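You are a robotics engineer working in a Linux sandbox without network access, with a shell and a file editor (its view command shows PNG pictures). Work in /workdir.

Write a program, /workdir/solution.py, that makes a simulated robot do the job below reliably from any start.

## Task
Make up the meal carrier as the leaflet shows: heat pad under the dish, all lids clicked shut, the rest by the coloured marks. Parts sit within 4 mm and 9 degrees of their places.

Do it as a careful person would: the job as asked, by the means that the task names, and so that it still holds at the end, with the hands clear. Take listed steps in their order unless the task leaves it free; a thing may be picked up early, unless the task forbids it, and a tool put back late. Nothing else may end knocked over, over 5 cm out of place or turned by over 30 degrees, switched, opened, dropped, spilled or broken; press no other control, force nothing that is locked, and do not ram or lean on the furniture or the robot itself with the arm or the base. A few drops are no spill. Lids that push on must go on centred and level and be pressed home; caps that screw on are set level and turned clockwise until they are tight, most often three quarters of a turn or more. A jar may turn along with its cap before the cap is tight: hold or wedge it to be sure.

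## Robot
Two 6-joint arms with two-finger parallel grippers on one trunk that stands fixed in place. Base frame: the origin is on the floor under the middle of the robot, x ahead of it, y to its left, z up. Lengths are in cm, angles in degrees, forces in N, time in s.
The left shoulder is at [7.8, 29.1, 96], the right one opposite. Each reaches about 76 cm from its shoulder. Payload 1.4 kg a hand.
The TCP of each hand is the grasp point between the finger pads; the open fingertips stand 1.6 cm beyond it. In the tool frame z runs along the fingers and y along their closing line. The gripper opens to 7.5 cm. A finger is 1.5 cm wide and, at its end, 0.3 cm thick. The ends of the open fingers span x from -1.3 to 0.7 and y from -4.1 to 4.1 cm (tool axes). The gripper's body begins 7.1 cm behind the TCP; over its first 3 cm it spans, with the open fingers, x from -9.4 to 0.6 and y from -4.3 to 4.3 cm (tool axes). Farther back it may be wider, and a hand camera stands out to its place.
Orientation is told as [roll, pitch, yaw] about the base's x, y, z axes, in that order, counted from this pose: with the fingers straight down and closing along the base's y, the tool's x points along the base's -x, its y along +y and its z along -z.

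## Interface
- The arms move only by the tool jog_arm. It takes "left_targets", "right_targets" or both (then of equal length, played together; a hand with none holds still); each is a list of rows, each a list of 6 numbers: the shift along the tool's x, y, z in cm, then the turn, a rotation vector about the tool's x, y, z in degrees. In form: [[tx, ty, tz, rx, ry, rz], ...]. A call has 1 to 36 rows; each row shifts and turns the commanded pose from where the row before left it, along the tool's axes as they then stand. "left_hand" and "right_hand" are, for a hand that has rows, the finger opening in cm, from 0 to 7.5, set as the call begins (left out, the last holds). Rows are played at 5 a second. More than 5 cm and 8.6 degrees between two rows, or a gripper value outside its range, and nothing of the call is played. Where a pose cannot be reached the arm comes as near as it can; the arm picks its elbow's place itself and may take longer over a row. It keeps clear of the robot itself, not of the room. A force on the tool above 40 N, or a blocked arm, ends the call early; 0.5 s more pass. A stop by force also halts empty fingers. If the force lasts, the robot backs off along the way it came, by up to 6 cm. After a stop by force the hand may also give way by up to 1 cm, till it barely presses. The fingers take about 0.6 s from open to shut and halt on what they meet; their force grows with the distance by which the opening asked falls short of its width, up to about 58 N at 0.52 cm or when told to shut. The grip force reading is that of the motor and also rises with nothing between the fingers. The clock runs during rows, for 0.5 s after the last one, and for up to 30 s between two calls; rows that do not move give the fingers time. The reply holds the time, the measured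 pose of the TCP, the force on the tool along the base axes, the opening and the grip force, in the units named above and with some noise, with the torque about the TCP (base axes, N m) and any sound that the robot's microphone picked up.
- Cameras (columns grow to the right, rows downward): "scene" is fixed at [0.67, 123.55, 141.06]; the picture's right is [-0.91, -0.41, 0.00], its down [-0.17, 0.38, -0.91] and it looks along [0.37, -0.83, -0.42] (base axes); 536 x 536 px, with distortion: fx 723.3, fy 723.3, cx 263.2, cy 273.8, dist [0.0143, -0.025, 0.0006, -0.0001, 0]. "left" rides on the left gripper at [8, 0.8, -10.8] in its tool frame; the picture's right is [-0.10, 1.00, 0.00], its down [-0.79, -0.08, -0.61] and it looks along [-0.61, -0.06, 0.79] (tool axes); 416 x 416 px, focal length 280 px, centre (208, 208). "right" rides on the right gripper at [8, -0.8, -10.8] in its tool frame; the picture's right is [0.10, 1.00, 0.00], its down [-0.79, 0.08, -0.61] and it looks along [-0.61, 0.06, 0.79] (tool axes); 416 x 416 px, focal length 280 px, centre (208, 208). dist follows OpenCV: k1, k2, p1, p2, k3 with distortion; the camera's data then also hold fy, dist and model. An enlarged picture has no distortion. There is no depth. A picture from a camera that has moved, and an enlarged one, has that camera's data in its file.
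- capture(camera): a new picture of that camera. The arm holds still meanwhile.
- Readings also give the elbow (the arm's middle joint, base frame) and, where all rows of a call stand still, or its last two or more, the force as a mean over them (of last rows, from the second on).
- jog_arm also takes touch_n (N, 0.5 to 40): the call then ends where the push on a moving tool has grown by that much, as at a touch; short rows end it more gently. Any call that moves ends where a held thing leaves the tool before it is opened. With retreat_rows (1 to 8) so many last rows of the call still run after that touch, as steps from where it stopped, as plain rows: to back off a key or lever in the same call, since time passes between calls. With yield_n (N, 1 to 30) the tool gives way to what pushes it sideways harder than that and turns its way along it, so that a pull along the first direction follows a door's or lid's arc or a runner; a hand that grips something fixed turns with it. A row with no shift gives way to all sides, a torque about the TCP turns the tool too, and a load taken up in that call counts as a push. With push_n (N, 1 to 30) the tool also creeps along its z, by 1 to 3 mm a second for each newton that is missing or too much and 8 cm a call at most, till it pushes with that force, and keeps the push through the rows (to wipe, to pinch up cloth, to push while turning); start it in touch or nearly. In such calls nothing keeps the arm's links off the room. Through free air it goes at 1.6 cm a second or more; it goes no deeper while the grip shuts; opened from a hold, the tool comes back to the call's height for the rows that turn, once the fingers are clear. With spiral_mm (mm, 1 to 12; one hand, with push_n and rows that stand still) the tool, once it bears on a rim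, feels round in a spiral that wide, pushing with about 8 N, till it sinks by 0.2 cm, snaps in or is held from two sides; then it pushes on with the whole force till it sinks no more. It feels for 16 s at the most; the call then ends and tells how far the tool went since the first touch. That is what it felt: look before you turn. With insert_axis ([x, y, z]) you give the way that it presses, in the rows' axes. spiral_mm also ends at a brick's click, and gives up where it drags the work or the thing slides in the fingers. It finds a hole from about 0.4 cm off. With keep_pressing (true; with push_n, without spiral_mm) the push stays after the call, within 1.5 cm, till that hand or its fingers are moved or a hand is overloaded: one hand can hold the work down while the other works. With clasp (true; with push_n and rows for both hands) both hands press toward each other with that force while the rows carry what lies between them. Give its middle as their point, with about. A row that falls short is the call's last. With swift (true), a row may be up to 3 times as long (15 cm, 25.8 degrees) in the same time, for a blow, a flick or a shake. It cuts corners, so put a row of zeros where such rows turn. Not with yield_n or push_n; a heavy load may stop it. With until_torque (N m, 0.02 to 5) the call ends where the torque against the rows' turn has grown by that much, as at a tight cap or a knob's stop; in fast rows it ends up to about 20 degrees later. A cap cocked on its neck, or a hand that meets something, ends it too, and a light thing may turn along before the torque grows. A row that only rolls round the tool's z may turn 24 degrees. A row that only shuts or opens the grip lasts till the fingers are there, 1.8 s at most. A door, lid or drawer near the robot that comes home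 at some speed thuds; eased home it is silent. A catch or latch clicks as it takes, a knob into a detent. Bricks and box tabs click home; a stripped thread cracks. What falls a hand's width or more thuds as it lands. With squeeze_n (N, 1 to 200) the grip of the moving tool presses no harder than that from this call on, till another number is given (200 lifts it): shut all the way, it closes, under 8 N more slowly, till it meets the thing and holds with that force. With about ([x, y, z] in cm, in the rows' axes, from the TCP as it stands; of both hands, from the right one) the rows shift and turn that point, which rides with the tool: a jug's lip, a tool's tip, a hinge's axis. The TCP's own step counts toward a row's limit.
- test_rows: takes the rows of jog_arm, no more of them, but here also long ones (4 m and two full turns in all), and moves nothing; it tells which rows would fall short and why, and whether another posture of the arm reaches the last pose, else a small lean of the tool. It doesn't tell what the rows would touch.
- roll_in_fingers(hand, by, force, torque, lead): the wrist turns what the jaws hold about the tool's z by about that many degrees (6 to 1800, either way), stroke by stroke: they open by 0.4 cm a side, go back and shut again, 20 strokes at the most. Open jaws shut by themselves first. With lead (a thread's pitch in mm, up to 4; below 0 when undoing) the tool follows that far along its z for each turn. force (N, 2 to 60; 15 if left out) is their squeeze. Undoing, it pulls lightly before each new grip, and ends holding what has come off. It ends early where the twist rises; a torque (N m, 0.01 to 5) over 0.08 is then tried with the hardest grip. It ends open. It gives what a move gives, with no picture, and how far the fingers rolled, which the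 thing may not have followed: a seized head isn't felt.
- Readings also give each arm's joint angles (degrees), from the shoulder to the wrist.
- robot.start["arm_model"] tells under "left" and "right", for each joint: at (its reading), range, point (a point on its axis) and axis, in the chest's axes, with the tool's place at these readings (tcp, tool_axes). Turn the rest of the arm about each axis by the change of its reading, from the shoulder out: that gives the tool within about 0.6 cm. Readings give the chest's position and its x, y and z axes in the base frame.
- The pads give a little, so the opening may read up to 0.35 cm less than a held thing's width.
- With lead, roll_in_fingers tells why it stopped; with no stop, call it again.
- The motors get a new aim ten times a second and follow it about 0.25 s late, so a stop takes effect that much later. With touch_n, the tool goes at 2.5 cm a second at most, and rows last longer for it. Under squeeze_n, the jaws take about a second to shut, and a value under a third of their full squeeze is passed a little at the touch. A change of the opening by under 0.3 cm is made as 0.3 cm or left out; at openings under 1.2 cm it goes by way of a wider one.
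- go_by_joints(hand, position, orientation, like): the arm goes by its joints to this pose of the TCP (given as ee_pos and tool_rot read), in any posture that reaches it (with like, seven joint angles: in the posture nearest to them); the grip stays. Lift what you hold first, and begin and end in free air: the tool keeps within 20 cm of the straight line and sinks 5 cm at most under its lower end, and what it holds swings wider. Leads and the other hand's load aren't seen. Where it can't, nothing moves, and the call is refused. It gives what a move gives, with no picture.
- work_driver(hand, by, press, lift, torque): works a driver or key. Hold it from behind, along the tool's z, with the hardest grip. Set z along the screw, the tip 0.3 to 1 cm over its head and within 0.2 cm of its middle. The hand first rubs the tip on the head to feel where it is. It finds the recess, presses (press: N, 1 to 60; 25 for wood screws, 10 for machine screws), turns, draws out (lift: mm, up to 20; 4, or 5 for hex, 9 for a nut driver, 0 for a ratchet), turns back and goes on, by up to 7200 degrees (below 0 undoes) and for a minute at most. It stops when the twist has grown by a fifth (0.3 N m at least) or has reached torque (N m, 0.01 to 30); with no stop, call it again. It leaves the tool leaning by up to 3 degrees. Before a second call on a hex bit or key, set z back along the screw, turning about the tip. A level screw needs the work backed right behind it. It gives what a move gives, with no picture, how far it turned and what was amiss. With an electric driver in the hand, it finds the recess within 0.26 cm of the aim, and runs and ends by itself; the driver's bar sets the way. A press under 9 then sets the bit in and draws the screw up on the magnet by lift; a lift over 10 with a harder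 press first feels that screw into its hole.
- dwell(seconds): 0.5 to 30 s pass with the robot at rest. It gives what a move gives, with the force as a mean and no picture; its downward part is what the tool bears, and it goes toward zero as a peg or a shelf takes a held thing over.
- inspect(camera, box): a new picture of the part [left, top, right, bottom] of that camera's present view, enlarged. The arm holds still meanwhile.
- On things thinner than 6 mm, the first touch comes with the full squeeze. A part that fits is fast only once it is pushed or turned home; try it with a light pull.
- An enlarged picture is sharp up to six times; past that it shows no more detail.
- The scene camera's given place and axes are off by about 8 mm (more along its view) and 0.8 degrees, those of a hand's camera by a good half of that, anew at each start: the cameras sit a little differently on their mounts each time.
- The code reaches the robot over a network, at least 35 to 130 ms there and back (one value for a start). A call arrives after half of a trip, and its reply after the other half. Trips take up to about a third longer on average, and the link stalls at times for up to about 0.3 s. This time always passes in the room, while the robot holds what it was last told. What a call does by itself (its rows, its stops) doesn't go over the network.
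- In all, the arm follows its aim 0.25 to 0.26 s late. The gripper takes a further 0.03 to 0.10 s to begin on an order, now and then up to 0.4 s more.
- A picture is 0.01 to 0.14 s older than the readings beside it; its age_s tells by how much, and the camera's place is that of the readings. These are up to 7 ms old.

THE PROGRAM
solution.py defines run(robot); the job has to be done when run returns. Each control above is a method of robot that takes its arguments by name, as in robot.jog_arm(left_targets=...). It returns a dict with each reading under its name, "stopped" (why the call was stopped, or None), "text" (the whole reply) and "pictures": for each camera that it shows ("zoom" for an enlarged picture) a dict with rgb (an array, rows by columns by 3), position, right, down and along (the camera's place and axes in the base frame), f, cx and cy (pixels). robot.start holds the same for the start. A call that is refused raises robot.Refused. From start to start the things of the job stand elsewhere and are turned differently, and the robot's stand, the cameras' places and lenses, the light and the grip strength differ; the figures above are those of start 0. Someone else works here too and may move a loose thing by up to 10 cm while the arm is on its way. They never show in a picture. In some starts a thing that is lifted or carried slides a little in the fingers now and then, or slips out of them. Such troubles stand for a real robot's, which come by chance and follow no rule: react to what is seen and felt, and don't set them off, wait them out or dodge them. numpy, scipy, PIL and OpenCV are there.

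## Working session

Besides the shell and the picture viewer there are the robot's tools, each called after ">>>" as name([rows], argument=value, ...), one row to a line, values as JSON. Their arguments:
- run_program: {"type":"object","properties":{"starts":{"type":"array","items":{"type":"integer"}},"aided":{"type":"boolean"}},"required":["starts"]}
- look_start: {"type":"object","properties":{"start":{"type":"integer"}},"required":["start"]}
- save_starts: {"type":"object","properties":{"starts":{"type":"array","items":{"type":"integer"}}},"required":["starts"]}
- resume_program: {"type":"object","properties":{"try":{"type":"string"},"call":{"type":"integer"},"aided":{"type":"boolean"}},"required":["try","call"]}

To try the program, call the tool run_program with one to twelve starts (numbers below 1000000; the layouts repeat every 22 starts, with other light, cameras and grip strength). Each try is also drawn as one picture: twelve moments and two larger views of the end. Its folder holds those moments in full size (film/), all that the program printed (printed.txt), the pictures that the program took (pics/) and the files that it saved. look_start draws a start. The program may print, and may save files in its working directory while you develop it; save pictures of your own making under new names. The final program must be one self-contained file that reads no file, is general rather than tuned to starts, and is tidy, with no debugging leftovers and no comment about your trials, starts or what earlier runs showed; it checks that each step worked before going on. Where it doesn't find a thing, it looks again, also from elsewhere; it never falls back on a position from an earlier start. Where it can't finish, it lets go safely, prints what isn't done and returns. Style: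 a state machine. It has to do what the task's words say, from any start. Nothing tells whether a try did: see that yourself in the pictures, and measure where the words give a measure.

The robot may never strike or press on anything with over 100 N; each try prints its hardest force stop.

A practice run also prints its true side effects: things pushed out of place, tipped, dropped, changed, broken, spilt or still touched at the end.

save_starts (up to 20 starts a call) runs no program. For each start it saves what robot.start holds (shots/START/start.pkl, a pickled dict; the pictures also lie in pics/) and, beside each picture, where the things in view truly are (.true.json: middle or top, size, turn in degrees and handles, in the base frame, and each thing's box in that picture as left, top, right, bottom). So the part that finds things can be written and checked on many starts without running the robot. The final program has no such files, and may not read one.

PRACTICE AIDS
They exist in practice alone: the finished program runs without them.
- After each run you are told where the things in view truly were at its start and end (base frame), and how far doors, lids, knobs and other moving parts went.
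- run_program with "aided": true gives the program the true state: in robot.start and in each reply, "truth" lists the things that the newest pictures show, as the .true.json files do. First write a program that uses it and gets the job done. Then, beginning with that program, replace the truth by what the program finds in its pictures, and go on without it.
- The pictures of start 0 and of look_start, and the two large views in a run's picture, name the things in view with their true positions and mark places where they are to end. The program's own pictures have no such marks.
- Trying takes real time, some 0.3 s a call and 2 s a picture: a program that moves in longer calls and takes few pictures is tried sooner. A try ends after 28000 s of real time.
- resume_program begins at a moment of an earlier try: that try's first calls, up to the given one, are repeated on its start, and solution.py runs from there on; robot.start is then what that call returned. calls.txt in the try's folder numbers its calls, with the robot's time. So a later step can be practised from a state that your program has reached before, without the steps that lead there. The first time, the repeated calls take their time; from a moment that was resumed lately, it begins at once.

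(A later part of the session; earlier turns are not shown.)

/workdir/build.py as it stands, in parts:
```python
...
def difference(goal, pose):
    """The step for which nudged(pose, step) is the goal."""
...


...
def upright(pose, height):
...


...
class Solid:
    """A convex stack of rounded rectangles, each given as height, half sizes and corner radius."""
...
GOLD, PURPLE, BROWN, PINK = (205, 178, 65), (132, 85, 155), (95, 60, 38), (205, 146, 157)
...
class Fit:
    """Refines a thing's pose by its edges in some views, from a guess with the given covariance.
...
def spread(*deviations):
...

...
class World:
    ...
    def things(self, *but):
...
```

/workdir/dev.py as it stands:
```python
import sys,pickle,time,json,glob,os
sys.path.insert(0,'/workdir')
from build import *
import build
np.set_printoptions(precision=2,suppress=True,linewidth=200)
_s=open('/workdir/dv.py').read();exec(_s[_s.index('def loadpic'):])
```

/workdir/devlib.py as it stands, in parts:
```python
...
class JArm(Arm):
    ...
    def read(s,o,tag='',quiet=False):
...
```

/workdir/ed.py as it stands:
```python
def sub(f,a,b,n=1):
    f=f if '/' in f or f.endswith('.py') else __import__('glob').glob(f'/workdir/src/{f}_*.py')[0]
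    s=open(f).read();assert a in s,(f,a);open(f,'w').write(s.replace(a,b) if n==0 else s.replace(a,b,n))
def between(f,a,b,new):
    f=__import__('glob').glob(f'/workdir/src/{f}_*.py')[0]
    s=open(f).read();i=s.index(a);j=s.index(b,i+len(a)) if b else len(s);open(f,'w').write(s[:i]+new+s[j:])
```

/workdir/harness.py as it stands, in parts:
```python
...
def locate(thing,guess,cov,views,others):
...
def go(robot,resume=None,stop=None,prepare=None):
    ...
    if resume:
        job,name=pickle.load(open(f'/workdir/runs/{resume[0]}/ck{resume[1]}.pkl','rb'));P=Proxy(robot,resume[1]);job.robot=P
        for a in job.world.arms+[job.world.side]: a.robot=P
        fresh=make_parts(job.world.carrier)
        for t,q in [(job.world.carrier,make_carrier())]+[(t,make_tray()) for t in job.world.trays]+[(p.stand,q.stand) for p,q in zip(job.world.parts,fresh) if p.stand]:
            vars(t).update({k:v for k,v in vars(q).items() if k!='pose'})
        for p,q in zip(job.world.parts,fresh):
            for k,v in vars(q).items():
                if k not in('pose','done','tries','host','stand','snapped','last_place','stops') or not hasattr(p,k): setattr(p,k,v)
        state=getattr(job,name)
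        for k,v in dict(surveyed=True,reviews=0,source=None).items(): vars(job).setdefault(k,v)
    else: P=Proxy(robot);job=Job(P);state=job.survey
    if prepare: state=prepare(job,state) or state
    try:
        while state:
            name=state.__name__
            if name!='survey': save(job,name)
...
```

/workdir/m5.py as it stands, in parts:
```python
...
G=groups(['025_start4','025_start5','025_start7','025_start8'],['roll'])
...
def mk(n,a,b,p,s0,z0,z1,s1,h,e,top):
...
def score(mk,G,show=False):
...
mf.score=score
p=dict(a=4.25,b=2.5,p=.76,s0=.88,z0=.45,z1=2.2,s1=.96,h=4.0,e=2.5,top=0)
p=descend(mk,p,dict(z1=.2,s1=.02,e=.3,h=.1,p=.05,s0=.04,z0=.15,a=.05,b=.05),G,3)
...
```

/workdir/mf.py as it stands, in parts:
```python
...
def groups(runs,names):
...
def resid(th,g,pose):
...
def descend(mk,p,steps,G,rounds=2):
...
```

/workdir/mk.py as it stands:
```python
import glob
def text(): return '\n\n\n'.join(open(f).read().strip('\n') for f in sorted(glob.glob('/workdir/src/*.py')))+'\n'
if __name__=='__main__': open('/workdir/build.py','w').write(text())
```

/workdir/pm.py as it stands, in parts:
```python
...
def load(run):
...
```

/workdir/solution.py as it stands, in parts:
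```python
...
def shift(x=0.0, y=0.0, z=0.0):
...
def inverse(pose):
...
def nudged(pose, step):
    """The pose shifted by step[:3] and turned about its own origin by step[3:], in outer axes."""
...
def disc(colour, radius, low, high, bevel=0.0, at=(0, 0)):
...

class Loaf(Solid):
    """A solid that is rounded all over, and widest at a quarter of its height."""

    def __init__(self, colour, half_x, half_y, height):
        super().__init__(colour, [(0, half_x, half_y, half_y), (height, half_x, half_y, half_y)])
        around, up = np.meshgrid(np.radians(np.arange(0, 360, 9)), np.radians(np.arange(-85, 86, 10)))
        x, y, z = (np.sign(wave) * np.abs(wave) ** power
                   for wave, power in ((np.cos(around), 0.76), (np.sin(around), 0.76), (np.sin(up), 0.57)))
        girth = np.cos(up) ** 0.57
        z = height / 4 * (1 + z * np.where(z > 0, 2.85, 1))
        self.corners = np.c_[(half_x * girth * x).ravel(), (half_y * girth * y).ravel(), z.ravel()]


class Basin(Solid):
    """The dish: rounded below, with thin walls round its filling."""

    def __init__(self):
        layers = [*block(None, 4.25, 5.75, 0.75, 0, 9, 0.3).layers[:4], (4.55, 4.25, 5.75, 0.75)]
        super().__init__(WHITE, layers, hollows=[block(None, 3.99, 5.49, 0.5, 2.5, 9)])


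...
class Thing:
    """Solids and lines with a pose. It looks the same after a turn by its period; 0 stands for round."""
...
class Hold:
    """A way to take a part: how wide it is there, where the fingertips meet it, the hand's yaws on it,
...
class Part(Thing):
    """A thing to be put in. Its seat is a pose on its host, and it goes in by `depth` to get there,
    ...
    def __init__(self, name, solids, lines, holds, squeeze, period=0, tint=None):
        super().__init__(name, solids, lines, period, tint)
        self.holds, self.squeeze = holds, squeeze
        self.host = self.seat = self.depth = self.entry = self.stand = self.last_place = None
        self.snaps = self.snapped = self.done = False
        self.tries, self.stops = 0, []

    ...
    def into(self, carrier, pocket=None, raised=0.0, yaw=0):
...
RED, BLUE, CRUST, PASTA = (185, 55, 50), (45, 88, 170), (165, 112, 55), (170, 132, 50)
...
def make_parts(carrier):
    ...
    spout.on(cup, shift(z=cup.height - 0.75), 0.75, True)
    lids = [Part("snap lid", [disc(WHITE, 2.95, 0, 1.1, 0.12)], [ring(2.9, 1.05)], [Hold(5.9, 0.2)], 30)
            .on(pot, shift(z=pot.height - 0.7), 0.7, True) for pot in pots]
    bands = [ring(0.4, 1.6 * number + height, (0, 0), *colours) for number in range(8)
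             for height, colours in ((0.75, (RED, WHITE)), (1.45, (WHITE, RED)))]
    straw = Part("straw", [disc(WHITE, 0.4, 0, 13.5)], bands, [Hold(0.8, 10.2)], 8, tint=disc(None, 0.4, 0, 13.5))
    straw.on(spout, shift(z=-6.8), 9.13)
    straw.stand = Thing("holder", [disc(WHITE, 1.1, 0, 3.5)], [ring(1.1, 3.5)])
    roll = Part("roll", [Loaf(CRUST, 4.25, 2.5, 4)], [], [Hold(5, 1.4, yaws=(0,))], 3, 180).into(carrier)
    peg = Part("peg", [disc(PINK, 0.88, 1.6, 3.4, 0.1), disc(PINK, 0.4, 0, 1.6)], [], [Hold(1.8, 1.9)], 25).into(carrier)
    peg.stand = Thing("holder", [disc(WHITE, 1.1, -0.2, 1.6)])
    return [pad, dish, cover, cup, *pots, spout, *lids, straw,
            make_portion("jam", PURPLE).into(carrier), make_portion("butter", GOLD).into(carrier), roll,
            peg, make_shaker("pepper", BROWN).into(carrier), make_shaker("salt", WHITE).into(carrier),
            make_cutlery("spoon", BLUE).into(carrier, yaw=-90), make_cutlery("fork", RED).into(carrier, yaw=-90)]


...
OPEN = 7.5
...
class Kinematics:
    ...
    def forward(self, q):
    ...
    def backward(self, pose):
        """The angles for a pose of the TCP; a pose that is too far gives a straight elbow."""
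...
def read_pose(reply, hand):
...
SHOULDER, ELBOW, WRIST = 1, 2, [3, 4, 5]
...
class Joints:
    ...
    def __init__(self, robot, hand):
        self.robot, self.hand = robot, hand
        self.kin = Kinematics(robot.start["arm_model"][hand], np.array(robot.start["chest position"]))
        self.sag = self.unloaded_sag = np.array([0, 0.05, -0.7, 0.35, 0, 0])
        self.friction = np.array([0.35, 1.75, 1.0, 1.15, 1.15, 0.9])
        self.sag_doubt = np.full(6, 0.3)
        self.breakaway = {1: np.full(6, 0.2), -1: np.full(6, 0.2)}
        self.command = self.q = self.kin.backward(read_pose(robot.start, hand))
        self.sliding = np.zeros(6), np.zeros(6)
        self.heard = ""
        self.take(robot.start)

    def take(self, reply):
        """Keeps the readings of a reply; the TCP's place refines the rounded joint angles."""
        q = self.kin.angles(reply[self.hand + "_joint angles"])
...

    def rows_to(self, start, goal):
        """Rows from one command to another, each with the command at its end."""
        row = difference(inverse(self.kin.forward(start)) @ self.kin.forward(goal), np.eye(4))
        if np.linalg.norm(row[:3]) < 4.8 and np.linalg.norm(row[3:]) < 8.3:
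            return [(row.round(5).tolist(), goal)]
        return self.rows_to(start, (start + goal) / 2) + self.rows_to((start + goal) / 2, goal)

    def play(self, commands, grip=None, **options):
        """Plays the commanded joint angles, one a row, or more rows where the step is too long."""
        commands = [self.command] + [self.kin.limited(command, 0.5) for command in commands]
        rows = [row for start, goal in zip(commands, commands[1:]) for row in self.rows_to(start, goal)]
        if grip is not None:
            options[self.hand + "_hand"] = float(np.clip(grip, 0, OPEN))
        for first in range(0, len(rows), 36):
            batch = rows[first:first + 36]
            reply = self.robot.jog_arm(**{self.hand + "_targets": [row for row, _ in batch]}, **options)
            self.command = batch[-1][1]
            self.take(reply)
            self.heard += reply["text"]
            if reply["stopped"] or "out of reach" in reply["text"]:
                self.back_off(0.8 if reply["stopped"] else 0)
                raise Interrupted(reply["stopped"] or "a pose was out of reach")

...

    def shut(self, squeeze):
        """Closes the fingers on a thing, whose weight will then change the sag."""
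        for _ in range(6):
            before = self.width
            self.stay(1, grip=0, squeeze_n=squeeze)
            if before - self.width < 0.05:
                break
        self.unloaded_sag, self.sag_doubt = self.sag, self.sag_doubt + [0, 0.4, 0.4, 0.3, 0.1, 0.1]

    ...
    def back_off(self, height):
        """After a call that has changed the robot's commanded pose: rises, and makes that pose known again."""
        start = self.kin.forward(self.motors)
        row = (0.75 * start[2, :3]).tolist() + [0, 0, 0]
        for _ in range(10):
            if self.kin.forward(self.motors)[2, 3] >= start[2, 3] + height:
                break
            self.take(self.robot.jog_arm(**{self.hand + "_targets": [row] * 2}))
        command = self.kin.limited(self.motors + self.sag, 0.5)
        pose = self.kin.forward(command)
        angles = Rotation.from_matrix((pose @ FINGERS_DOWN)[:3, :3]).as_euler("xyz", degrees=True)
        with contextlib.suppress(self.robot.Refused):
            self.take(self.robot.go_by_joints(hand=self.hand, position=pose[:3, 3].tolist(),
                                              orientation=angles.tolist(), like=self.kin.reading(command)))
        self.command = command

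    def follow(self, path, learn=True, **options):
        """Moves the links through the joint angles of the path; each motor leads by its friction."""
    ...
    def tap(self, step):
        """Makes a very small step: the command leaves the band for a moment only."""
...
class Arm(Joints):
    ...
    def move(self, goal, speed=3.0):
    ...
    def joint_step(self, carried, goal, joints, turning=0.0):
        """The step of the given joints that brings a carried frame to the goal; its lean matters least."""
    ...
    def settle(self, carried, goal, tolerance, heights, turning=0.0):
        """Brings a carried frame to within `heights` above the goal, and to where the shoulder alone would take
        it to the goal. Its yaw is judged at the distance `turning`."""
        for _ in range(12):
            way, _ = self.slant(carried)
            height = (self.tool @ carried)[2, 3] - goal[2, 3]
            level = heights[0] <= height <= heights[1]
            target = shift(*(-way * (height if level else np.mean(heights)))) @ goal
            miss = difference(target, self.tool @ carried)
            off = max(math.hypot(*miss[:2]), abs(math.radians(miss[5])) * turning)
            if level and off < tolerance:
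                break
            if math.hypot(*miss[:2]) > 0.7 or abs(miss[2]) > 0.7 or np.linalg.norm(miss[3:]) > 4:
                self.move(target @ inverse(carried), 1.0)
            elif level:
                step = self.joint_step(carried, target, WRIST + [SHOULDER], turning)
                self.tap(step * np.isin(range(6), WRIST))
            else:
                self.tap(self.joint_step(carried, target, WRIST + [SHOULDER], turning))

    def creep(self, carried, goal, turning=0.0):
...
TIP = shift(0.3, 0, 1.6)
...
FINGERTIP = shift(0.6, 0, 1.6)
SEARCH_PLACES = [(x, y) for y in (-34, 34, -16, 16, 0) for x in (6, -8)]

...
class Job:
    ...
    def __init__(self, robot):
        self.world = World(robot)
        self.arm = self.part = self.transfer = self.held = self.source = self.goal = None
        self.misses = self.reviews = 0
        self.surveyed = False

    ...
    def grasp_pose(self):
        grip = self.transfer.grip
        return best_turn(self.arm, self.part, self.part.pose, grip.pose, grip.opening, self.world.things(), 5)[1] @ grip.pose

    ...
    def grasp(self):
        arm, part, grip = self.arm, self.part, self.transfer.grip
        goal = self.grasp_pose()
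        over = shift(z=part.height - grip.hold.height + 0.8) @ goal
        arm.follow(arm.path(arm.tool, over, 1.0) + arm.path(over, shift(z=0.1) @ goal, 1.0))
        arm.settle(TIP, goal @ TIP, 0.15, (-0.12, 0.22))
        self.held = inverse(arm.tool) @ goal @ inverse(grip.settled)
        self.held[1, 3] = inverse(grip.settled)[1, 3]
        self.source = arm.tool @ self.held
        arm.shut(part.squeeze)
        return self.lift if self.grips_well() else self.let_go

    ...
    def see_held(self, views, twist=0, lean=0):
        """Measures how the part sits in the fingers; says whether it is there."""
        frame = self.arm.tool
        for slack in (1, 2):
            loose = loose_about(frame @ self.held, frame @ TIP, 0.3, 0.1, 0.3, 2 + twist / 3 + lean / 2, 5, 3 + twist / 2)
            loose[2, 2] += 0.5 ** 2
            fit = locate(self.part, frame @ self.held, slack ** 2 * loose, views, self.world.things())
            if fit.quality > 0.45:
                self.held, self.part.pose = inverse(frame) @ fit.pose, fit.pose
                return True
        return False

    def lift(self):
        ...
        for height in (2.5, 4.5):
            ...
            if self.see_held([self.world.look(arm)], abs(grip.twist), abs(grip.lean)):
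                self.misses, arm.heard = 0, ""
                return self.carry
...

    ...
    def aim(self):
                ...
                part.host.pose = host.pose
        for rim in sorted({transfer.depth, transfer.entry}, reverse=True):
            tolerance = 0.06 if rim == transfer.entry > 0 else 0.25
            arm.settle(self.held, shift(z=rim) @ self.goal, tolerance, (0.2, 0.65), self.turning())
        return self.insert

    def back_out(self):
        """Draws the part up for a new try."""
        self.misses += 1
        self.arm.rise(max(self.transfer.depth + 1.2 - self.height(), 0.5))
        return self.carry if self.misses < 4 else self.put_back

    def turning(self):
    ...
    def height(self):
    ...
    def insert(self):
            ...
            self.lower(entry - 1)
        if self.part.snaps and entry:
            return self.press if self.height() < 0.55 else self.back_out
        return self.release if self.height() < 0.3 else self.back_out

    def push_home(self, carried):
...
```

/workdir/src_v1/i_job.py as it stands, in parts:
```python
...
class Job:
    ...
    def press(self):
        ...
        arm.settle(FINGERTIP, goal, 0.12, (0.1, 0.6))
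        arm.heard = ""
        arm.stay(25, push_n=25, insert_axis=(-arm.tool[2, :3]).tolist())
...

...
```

```bash
cd /workdir && python3 - <<'E'
s=open('m5.py').read()
s=s[:s.index("p=dict(a=")]+'''
p={'a': 4.25, 'b': 2.5, 'p': 0.735, 's0': 0.82, 'z0': 0.65, 'z1': 2.533, 's1': 0.977, 'h': 4.25, 'e': 2.5, 'top': 0}
free=[g for g in G if g['st'] in('approach','check')];held=[g for g in G if g['st'] in('lift','aim')]
for g in held:
    run,F,L=pm.load(g['run']);rep=[r for n,k,kw,r in L if n<=g['call'] and 'left_grip_width' in r][-1]
    sc=[(score(lambda n:mk(n,**dict(p,b=b)),[g]),b) for b in np.arange(2.1,2.55,.05)]
    print(g['st'],g['call'],rep['left_grip_width'],rep['left_finger_force'],np.array(max(sc)))
p0=mk
def mk2(n,bh,**k): return {'free':p0(n,**k),'held':p0(n,**dict(k,b=bh))}
def sc2(mk,G,show=False):
    s=[];T=mk('roll')
    for g in G:
        th=T['held' if g['st'] in('lift','aim') else 'free']
        f=Fit(th,g['pose'],g['cov'],g['views'],g['others'],(5,3,2));r=resid(th,g,f.pose);s.append(np.mean(1/(1+(r/1.)**2)))
        if show: print(g['st'],g['call'],f.hits,f.count,difference(f.pose,g['pose']))
    return np.mean(s)
mf.score=sc2;p['bh']=2.33
p=descend(mk2,p,dict(bh=.04,z1=.2,s1=.02,e=.3,h=.1,p=.05,s0=.04,z0=.15,a=.05,b=.05),G,3)
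sc2(lambda n:mk2(n,**p),G[:12],True)
'''
open('m6.py','w').write(s)
E
python3 m6.py; python3 -c "
import json,glob
d=json.load(open(glob.glob('/workdir/shots/3/**/*scene*.true.json',recursive=True)[0]))
for t in d['things']: print({k:v for k,v in t.items() if k in('name','size')})"
```

```text
[('ap', 498), ('li', 505), ('ai', 507), ('ch', 516), ('ap', 519), ('li', 526), ('ai', 528), ('ch', 535), ('ap', 453), ('li', 459), ('ai', 461), ('ch', 472), ('ap', 475), ('li', 480), ('ai', 482), ('ai', 491), ('ch', 498), ('ap', 501), ('li', 508), ('ai', 510), ('ch', 522), ('ap', 468), ('li', 473), ('ai', 475), ('ch', 484), ('ap', 482), ('li', 490), ('ai', 492), ('ch', 502)]
lift 505 4.3 3.5 [0.88 2.25]
aim 507 4.3 3.5 [0.74 2.25]
lift 526 4.21 5.0 [0.84 2.25]
aim 528 4.21 4.8 [0.57 2.45]
lift 459 4.27 4.2 [0.89 2.2 ]
aim 461 4.27 4.1 [0.77 2.25]
lift 480 4.16 4.5 [0.73 2.25]
aim 482 4.16 3.9 [0.72 2.2 ]
aim 491 4.16 4.6 [0.78 2.25]
lift 508 4.18 4.4 [0.76 2.2 ]
aim 510 4.18 4.4 [0.76 2.2 ]
lift 473 4.32 3.7 [0.9 2.2]
aim 475 4.32 3.5 [0.8  2.25]
lift 490 4.26 2.6 [0.9 2.2]
aim 492 3.75 9.1 [0.55 2.25]
start 0.757
0.791 {'a': 4.25, 'b': 2.5, 'p': 0.735, 's0': 0.82, 'z0': 0.65, 'z1': 2.533, 's1': 0.977, 'h': 4.25, 'e': 2.5, 'top': 0, 'bh': 2.25}
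0.791 {'a': 4.25, 'b': 2.5, 'p': 0.735, 's0': 0.82, 'z0': 0.65, 'z1': 2.533, 's1': 0.977, 'h': 4.25, 'e': 2.5, 'top': 0, 'bh': 2.25}
0.812 {'a': 4.267, 'b': 2.5, 'p': 0.718, 's0': 0.82, 'z0': 0.6, 'z1': 2.466, 's1': 0.984, 'h': 4.25, 'e': 2.5, 'top': 0, 'bh': 2.25}
approach 498 94 95 [ 0.11 -0.01  0.01  0.01 -0.11 -0.37]
lift 505 61 65 [-0.01 -0.   -0.05  0.26 -1.16 -0.68]
aim 507 102 122 [-0.24  0.3   0.15  2.33  0.16  4.27]
check 516 99 120 [ 0.19  0.08 -0.07  0.02  0.05  2.37]
approach 519 79 82 [ 0.13 -0.01 -0.01 -0.01  0.05 -0.74]
lift 526 55 61 [ 0.18 -0.02 -0.1  -0.03 -0.33 -1.03]
aim 528 43 103 [-0.05 -0.01  0.22  0.27  0.88  2.96]
check 535 106 123 [ 0.22 -0.06 -0.07  0.06  0.11 -0.59]
approach 453 91 94 [ 0.12 -0.02 -0.    0.02  0.03 -0.59]
lift 459 61 65 [ 0.13  0.02 -0.02  0.48 -0.61 -0.66]
aim 461 102 114 [-0.15  0.24  0.14  0.74  1.6   1.39]
check 472 99 117 [ 0.14 -0.05 -0.08  0.01  0.09 -1.25]
{'name': 'meal carrier', 'size': [36.0, 26.0, 3.6]}
{'name': 'heat pad', 'size': [10.8, 5.0, 1.6]}
{'name': 'dinner dish', 'size': [11.5, 8.5, 4.6]}
{'name': 'finger roll', 'size': [5.0, 8.5, 4.0]}
{'name': 'easy grip fork', 'size': [15.6, 2.4, 2.0]}
{'name': 'easy grip spoon', 'size': [15.6, 2.6, 2.0]}
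{'name': 'soup pot', 'size': [5.0, 5.0, 5.0]}
{'name': 'pea pot', 'size': [5.0, 5.0, 5.0]}
{'name': 'custard pot', 'size': [5.0, 5.0, 5.0]}
{'name': 'feeding cup', 'size': [5.0, 5.0, 8.0]}
{'name': 'drinking straw', 'size': [0.8, 0.8, 13.5]}
{'name': 'butter portion', 'size': [3.6, 3.6, 1.9]}
{'name': 'jam portion', 'size': [3.6, 3.6, 1.9]}
{'name': 'little salt pot', 'size': [2.2, 2.2, 4.5]}
{'name': 'little pepper pot', 'size': [2.2, 2.2, 4.5]}
{'name': 'diet peg', 'size': [1.8, 1.8, 3.4]}
```

```bash
cd /workdir && cat > m7.py <<'E'
from mf import *
import mf
G=groups(['025_start4','025_start5','025_start6','025_start7','025_start8'],['peg'])
for g in G:
    st=[l for l in open(glob.glob(f"runs/{g['run']}*")[0]+'/log.txt') if l.startswith('[') and int(l[1:].split()[0])<g['call']][-1].split()[3]
    g['st']=st
    if st in('approach','check'): g['pose']=upright(g['pose'],g['pose'][2,3] if st=='approach' else -1.6);g['cov']=spread(.3,.3,.05,.3,.3,2)
    elif st=='lift': g['pose']=g['guess'];g['cov']=spread(.15,.15,.15,1.5,1.5,2)
    else: g['cov']=spread(.3,.3,.3,5,5,3)
def mk(n,r,rt,zt,R,bz,br,h,z1,lb):
    t=pm.things()['peg']
    t.solids=[Solid(PINK,[(z,a,a,a) for z,a in((z1,R-lb),(z1+lb+.001,R),(h-bz,R),(h,R-br))]),Solid(PINK,[(z,a,a,a) for z,a in((0,rt),(zt,r),(z1,r))])];return t
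def score(mk,G,show=False):
    s=[];th=mk('peg')
    for g in G:
        f=Fit(th,g['pose'],g['cov'],g['views'],[o for o in g['others']],(5,3,2));r=resid(th,g,f.pose);s.append(np.mean(1/(1+(r/.7)**2)))
        if show: print(g['st'],g['call'],f.hits,f.count,difference(f.pose,g['pose']))
    return np.mean(s)
mf.score=score
p=dict(r=.4,rt=.1,zt=.45,R=.88,bz=.3,br=.2,h=3.4,z1=1.6,lb=.02)
p=descend(mk,p,dict(bz=.1,br=.06,zt=.1,rt=.05,r=.02,R=.02,z1=.06,lb=.04),G,3)
score(lambda n:mk(n,**p),G,True)
E
python3 m7.py; cat > f9.py <<'E'
import sys,pickle,glob,re,numpy as np,collections
D=collections.defaultdict(list)
for run in sorted(sum((glob.glob(f'runs/{a}*') for a in sys.argv[1:]),[])):
    F,L=pickle.load(open(run+'/log.pkl','rb'));S=[(int(m.group(1)),m.group(2),m.group(3)) for m in re.finditer(r'\[(\d+) t=\d+ r=\d+\] (\w+) ?(.*)',open(run+'/log.txt').read())]
    cur=collections.defaultdict(list)
    for n,k,kw,rep in L:
        st=[s for s in S if s[0]<n][-1]
        if k=='jog_arm' and st[1] in('lift','carry','aim','insert','press'):
            h='left' if 'left_targets' in kw else 'right';cur[st[2]].append((rep[h+'_finger_force'],rep[h+'_grip_width']))
    for p,v in cur.items(): v=np.array(v);D[p].append(f'{v[:,0].min():.0f}-{v[:,0].max():.0f}/{v[:,1].min():.2f}')
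for p,v in D.items(): print(p,*v)
E
python3 f9.py 025
```

```text
start 0.668
0.761 {'r': 0.38, 'rt': 0.15, 'zt': 0.35, 'R': 0.9, 'bz': 0.3, 'br': 0.32, 'h': 3.4, 'z1': 1.6, 'lb': 0.06}
0.762 {'r': 0.39, 'rt': 0.15, 'zt': 0.35, 'R': 0.9, 'bz': 0.3, 'br': 0.32, 'h': 3.4, 'z1': 1.6, 'lb': 0.06}
0.765 {'r': 0.39, 'rt': 0.15, 'zt': 0.383, 'R': 0.9, 'bz': 0.3, 'br': 0.32, 'h': 3.4, 'z1': 1.6, 'lb': 0.047}
approach 539 28 30 [-0.02 -0.01 -0.    0.01  0.    0.01]
lift 547 19 26 [-0.01 -0.02 -0.14 -0.27 -0.32 -0.03]
aim 549 45 54 [-0.02  0.01 -0.02  0.71  0.84 -0.12]
check 558 49 58 [ 0.02  0.02 -0.    0.03  0.04 -0.13]
approach 526 28 30 [ 0.24  0.03  0.    0.    0.01 -0.1 ]
lift 536 17 22 [ 0.13  0.06  0.04  0.11  0.21 -0.02]
aim 538 35 45 [-0.01 -0.01 -0.02 -0.07  0.11  0.07]
check 551 54 59 [ 0.01 -0.18  0.    0.01 -0.   -0.14]
approach 521 21 29 [ 0.22  0.01  0.02 -0.03  0.01 -0.06]
lift 528 23 25 [ 0.15  0.02  0.04  0.08  0.14 -0.01]
aim 530 42 51 [-0.01 -0.   -0.01 -0.05 -0.06 -0.05]
check 541 49 58 [ 0.   -0.06 -0.01 -0.01  0.02  0.03]
approach 488 26 30 [-0.02  0.01 -0.    0.   -0.   -0.01]
lift 497 19 22 [ 0.05  0.02  0.01  0.01 -0.26 -0.02]
aim 499 35 45 [-0.03  0.01 -0.01  0.17  1.24  0.05]
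check 508 49 59 [ 0.04 -0.1  -0.   -0.    0.02  0.07]
approach 506 27 30 [ 0.2   0.01  0.02 -0.    0.01  0.02]
lift 514 19 23 [ 0.13 -0.01  0.05  0.24  0.32  0.  ]
aim 516 39 47 [ 0.01 -0.01 -0.01 -0.16 -0.68 -0.14]
check 525 47 58 [ 0.03  0.03  0.01  0.01 -0.    0.03]
heat pad 34-35/4.99 32-33/4.92 31-33/5.10 34-35/5.02 31-32/4.93 29-30/5.08
dish 34-36/0.29 33-34/0.28 36-37/0.29 36-36/0.28 35-36/0.27 50-51/0.27
dish lid 36-39/1.33 35-36/1.34 37-38/1.32 37-38/1.33 36-38/1.33 32-33/1.33
cup 15-16/4.93 15-16/4.94 16-17/4.95 16-16/4.94 15-16/4.93 13-14/4.91
custard pot 9-10/4.84 10-12/4.75 8-9/4.80 13-15/4.77 9-10/4.79 9-9/4.79
pea pot 10-11/4.81 8-10/4.79 9-12/4.77 10-12/4.84 9-14/4.73 8-9/4.83
soup pot 9-11/4.84 11-12/4.78 12-14/4.75 8-11/4.81 9-10/4.83 12-14/4.73
cup lid 27-28/5.68 26-26/5.64 28-29/5.70 27-28/5.64 26-26/5.54 29-30/5.54
snap lid 27-28/5.63 26-27/5.68 27-30/5.61 27-28/5.65 26-28/5.64 26-30/5.66
straw 30-31/0.70 39-40/0.70 31-32/0.69 7-8/0.75 22-23/0.70
jam 9-10/3.40 8-9/3.39 9-9/3.39 8-9/3.40 7-9/3.40
butter 9-10/3.40 10-11/3.37 11-12/3.37 11-11/3.37 9-9/3.39
roll 4-5/4.21 3-5/4.16 3-4/4.32 3-4/4.32 3-9/3.72
peg 22-22/1.70 21-22/1.65 21-22/1.68 23-24/1.70 21-22/1.67
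pepper 16-17/2.12 16-16/2.11 16-16/2.15 16-17/2.11 18-19/2.11
salt 16-17/2.10 15-16/2.09 17-17/2.10 16-17/2.11 19-20/2.10
spoon 26-27/2.33 28-29/2.33 28-29/2.33 27-28/2.35 26-27/2.30
fork 26-27/2.33 27-29/2.33 28-29/2.33 27-28/2.35 28-29/2.32
```

```bash
cd /workdir && cat > e.py <<'E'
from ed import *
# exact tracking of the commanded pose
sub('e','''        self.command = self.q = self.kin.backward(read_pose(robot.start, hand))
''','''        self.q = self.kin.backward(read_pose(robot.start, hand))
''')
sub('e','''        self.take(robot.start)

    def take''','''        self.take(robot.start)
        self.command, self.commanded_pose = self.motors, self.kin.forward(self.motors)

    def take''')
between('e','    def rows_to','    def play','''    def steps(self, start, goal):
        """Commands from one to another that are at most a row apart."""
        step = difference(self.kin.forward(goal), self.kin.forward(start))
        if np.linalg.norm(step[:3]) < 4.8 and np.linalg.norm(step[3:]) < 8.3:
            return [goal]
        return self.steps(start, (start + goal) / 2) + self.steps((start + goal) / 2, goal)

    def row_to(self, command):
        """The next row. The robot takes rows to two decimals, so the rounding is made and kept track of here."""
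        row = difference(inverse(self.commanded_pose) @ self.kin.forward(command), np.eye(4)).round(2)
        self.command, self.commanded_pose = command, self.commanded_pose @ nudged(np.eye(4), row)
        return row.tolist()

''')
between('e','        rows = [row for start','            self.take(reply)\n            self.heard','''        commands = [step for start, goal in zip(commands, commands[1:]) for step in self.steps(start, goal)]
        if grip is not None:
            options[self.hand + "_hand"] = float(np.clip(grip, 0, OPEN))
        for first in range(0, len(commands), 36):
            rows = [self.row_to(command) for command in commands[first:first + 36]]
            reply = self.robot.jog_arm(**{self.hand + "_targets": rows}, **options)
''')
sub('e','''        self.command = command

    def follow''','''        self.command, self.commanded_pose = command, pose

    def follow''')
sub('e','def shut(self, squeeze):','def shut(self, squeeze, least):')
sub('e','grip=0, squeeze_n','grip=least, squeeze_n')
sub('i','arm.shut(part.squeeze)','arm.shut(part.squeeze, part.least_opening)')
sub('b','''        self.holds, self.squeeze = holds, squeeze
''','''        self.holds, self.squeeze, self.least_opening, self.squeezed = holds, squeeze, 0, self
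''')
between('b','class Loaf','class Basin','''class Loaf(Solid):
    """A solid that is rounded all over: upright sides under a dome."""

    def __init__(self, colour, half_x, half_y):
        super().__init__(colour, [(0, half_x, half_y, half_y), (4, half_x, half_y, half_y)])
        around = np.radians(np.arange(0, 360, 9))
        x, y = (np.sign(wave) * np.abs(wave) ** 0.72 for wave in (np.cos(around), np.sin(around)))
        dome = [(4.25 - 1.78 * girth ** 2.5, 0.985 * girth) for girth in np.linspace(1, 0.1, 7)]
        self.corners = np.vstack([np.c_[half_x * girth * x, half_y * girth * y, np.full(len(x), z)]
                                  for z, girth in [(0, 0.82), (0.6, 1)] + dome])


''')
sub('b','''    roll = Part("roll", [Loaf(CRUST, 4.25, 2.5, 4)], [], [Hold(5, 1.4, yaws=(0,))], 3, 180).into(carrier)
    peg = Part("peg", [disc(PINK, 0.88, 1.6, 3.4, 0.1), disc(PINK, 0.4, 0, 1.6)], [], [Hold(1.8, 1.9)], 25).into(carrier)
''','''    straw.least_opening = 0.55
    roll = Part("roll", [Loaf(CRUST, 4.25, 2.5)], [], [Hold(5, 1.4, yaws=(0,))], 4, 180).into(carrier)
    roll.least_opening, roll.squeezed = 4.3, Thing("roll", [Loaf(CRUST, 4.25, 2.25)], period=180)
    pin = Solid(PINK, [(z, radius, radius, radius) for z, radius in ((0, 0.15), (0.38, 0.39), (1.6, 0.39))])
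    peg = Part("peg", [disc(PINK, 0.9, 1.6, 3.4, 0.3), pin], [], [Hold(1.8, 1.9)], 25).into(carrier)
''')
sub('i','''            fit = locate(self.part, frame @ self.held, slack ** 2 * loose, views, self.world.things())
''','''            fit = locate(self.part.squeezed, frame @ self.held, slack ** 2 * loose, views, self.world.things(self.part))
''')
# settle says whether it got there
sub('f','''        it to the goal. Its yaw is judged at the distance `turning`."""''','''        it to the goal; says whether it came near. Its yaw is judged at the distance `turning`."""''')
sub('f','''            if level and off < tolerance:
                break
            if math.hypot(*miss[:2]) > 0.7 or abs(miss[2]) > 0.7 or np.linalg.norm(miss[3:]) > 4:
                self.move(target @ inverse(carried), 1.0)
            elif level:
                step = self.joint_step(carried, target, WRIST + [SHOULDER], turning)
                self.tap(step * np.isin(range(6), WRIST))
            else:
                self.tap(self.joint_step(carried, target, WRIST + [SHOULDER], turning))
''','''            askew = np.linalg.norm(miss[3:]) > (2 if turning else 4)
            if level and not askew and off < tolerance * (1 if attempt < 8 else 2):
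                return True
            if askew or math.hypot(*miss[:2]) > 0.7 or abs(miss[2]) > 0.7:
                self.move(target @ inverse(carried), 1.0)
            elif level:
                step = self.joint_step(carried, target, WRIST + [SHOULDER], turning)
                self.tap(step * np.isin(range(6), WRIST))
            else:
                self.tap(self.joint_step(carried, target, WRIST + [SHOULDER], turning))
        return False
''')
sub('f','''        for _ in range(12):
            way, _''','''        for attempt in range(13):
            way, _''')
sub('i','''        for rim in sorted({transfer.depth, transfer.entry}, reverse=True):
            tolerance = 0.06 if rim == transfer.entry > 0 else 0.25
            arm.settle(self.held, shift(z=rim) @ self.goal, tolerance, (0.2, 0.65), self.turning())
        return self.insert
''','''        self.goal = shift(*RETRY_SHIFTS[part.misses % len(RETRY_SHIFTS)]) @ self.goal
        for rim in sorted({transfer.depth, transfer.entry}, reverse=True):
            tolerance = 0.06 if rim == transfer.entry > 0 else 0.25
            if not arm.settle(self.held, shift(z=rim) @ self.goal, tolerance, (0.2, 0.65), self.turning()):
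                return self.back_out
        return self.insert
''')
sub('i','''SEARCH_PLACES =''','''RETRY_SHIFTS = [(0, 0), (0, 0.1), (0, 0), (0, -0.1), (0.1, 0), (-0.1, 0)]
SEARCH_PLACES =''')
sub('i','self.misses = self.reviews = 0','self.reviews = 0')
sub('i','self.misses, arm.heard = 0, ""','arm.heard = ""')
sub('i','self.misses += 1','self.part.misses += 1')
sub('i','self.carry if self.misses < 4 else','self.carry if self.part.misses % 6 else')
sub('b','self.tries, self.stops = 0, []','self.tries, self.misses, self.stops = 0, 0, []')
sub('i','''        if self.part.snaps and entry:
            return self.press if self.height() < 0.55 else self.back_out
        return self.release if self.height() < 0.3 else self.back_out
''','''        if self.height() > 0.28:
            return self.back_out
        return self.press if self.part.snaps and entry else self.release
''')
sub('i','''        grip = self.transfer.grip
        return best_turn''','''        grip = self.transfer.grip
        return best_turn''')
sub('i','''        arm.settle(TIP, goal @ TIP, 0.15, (-0.12, 0.22))
''','''        arm.settle(TIP, goal @ TIP, 0.15, (-0.12, 0.22))
''')
sub('harness.py',"'last_place','stops')","'last_place','stops','misses','squeezed')")
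E
python3 e.py && python3 mk.py && cp stub.py solution.py && cat stub.py && python3 -c "import build"
```

```text
import sys;sys.path.insert(0,'/workdir')
import harness
def run(robot): harness.go(robot)
```

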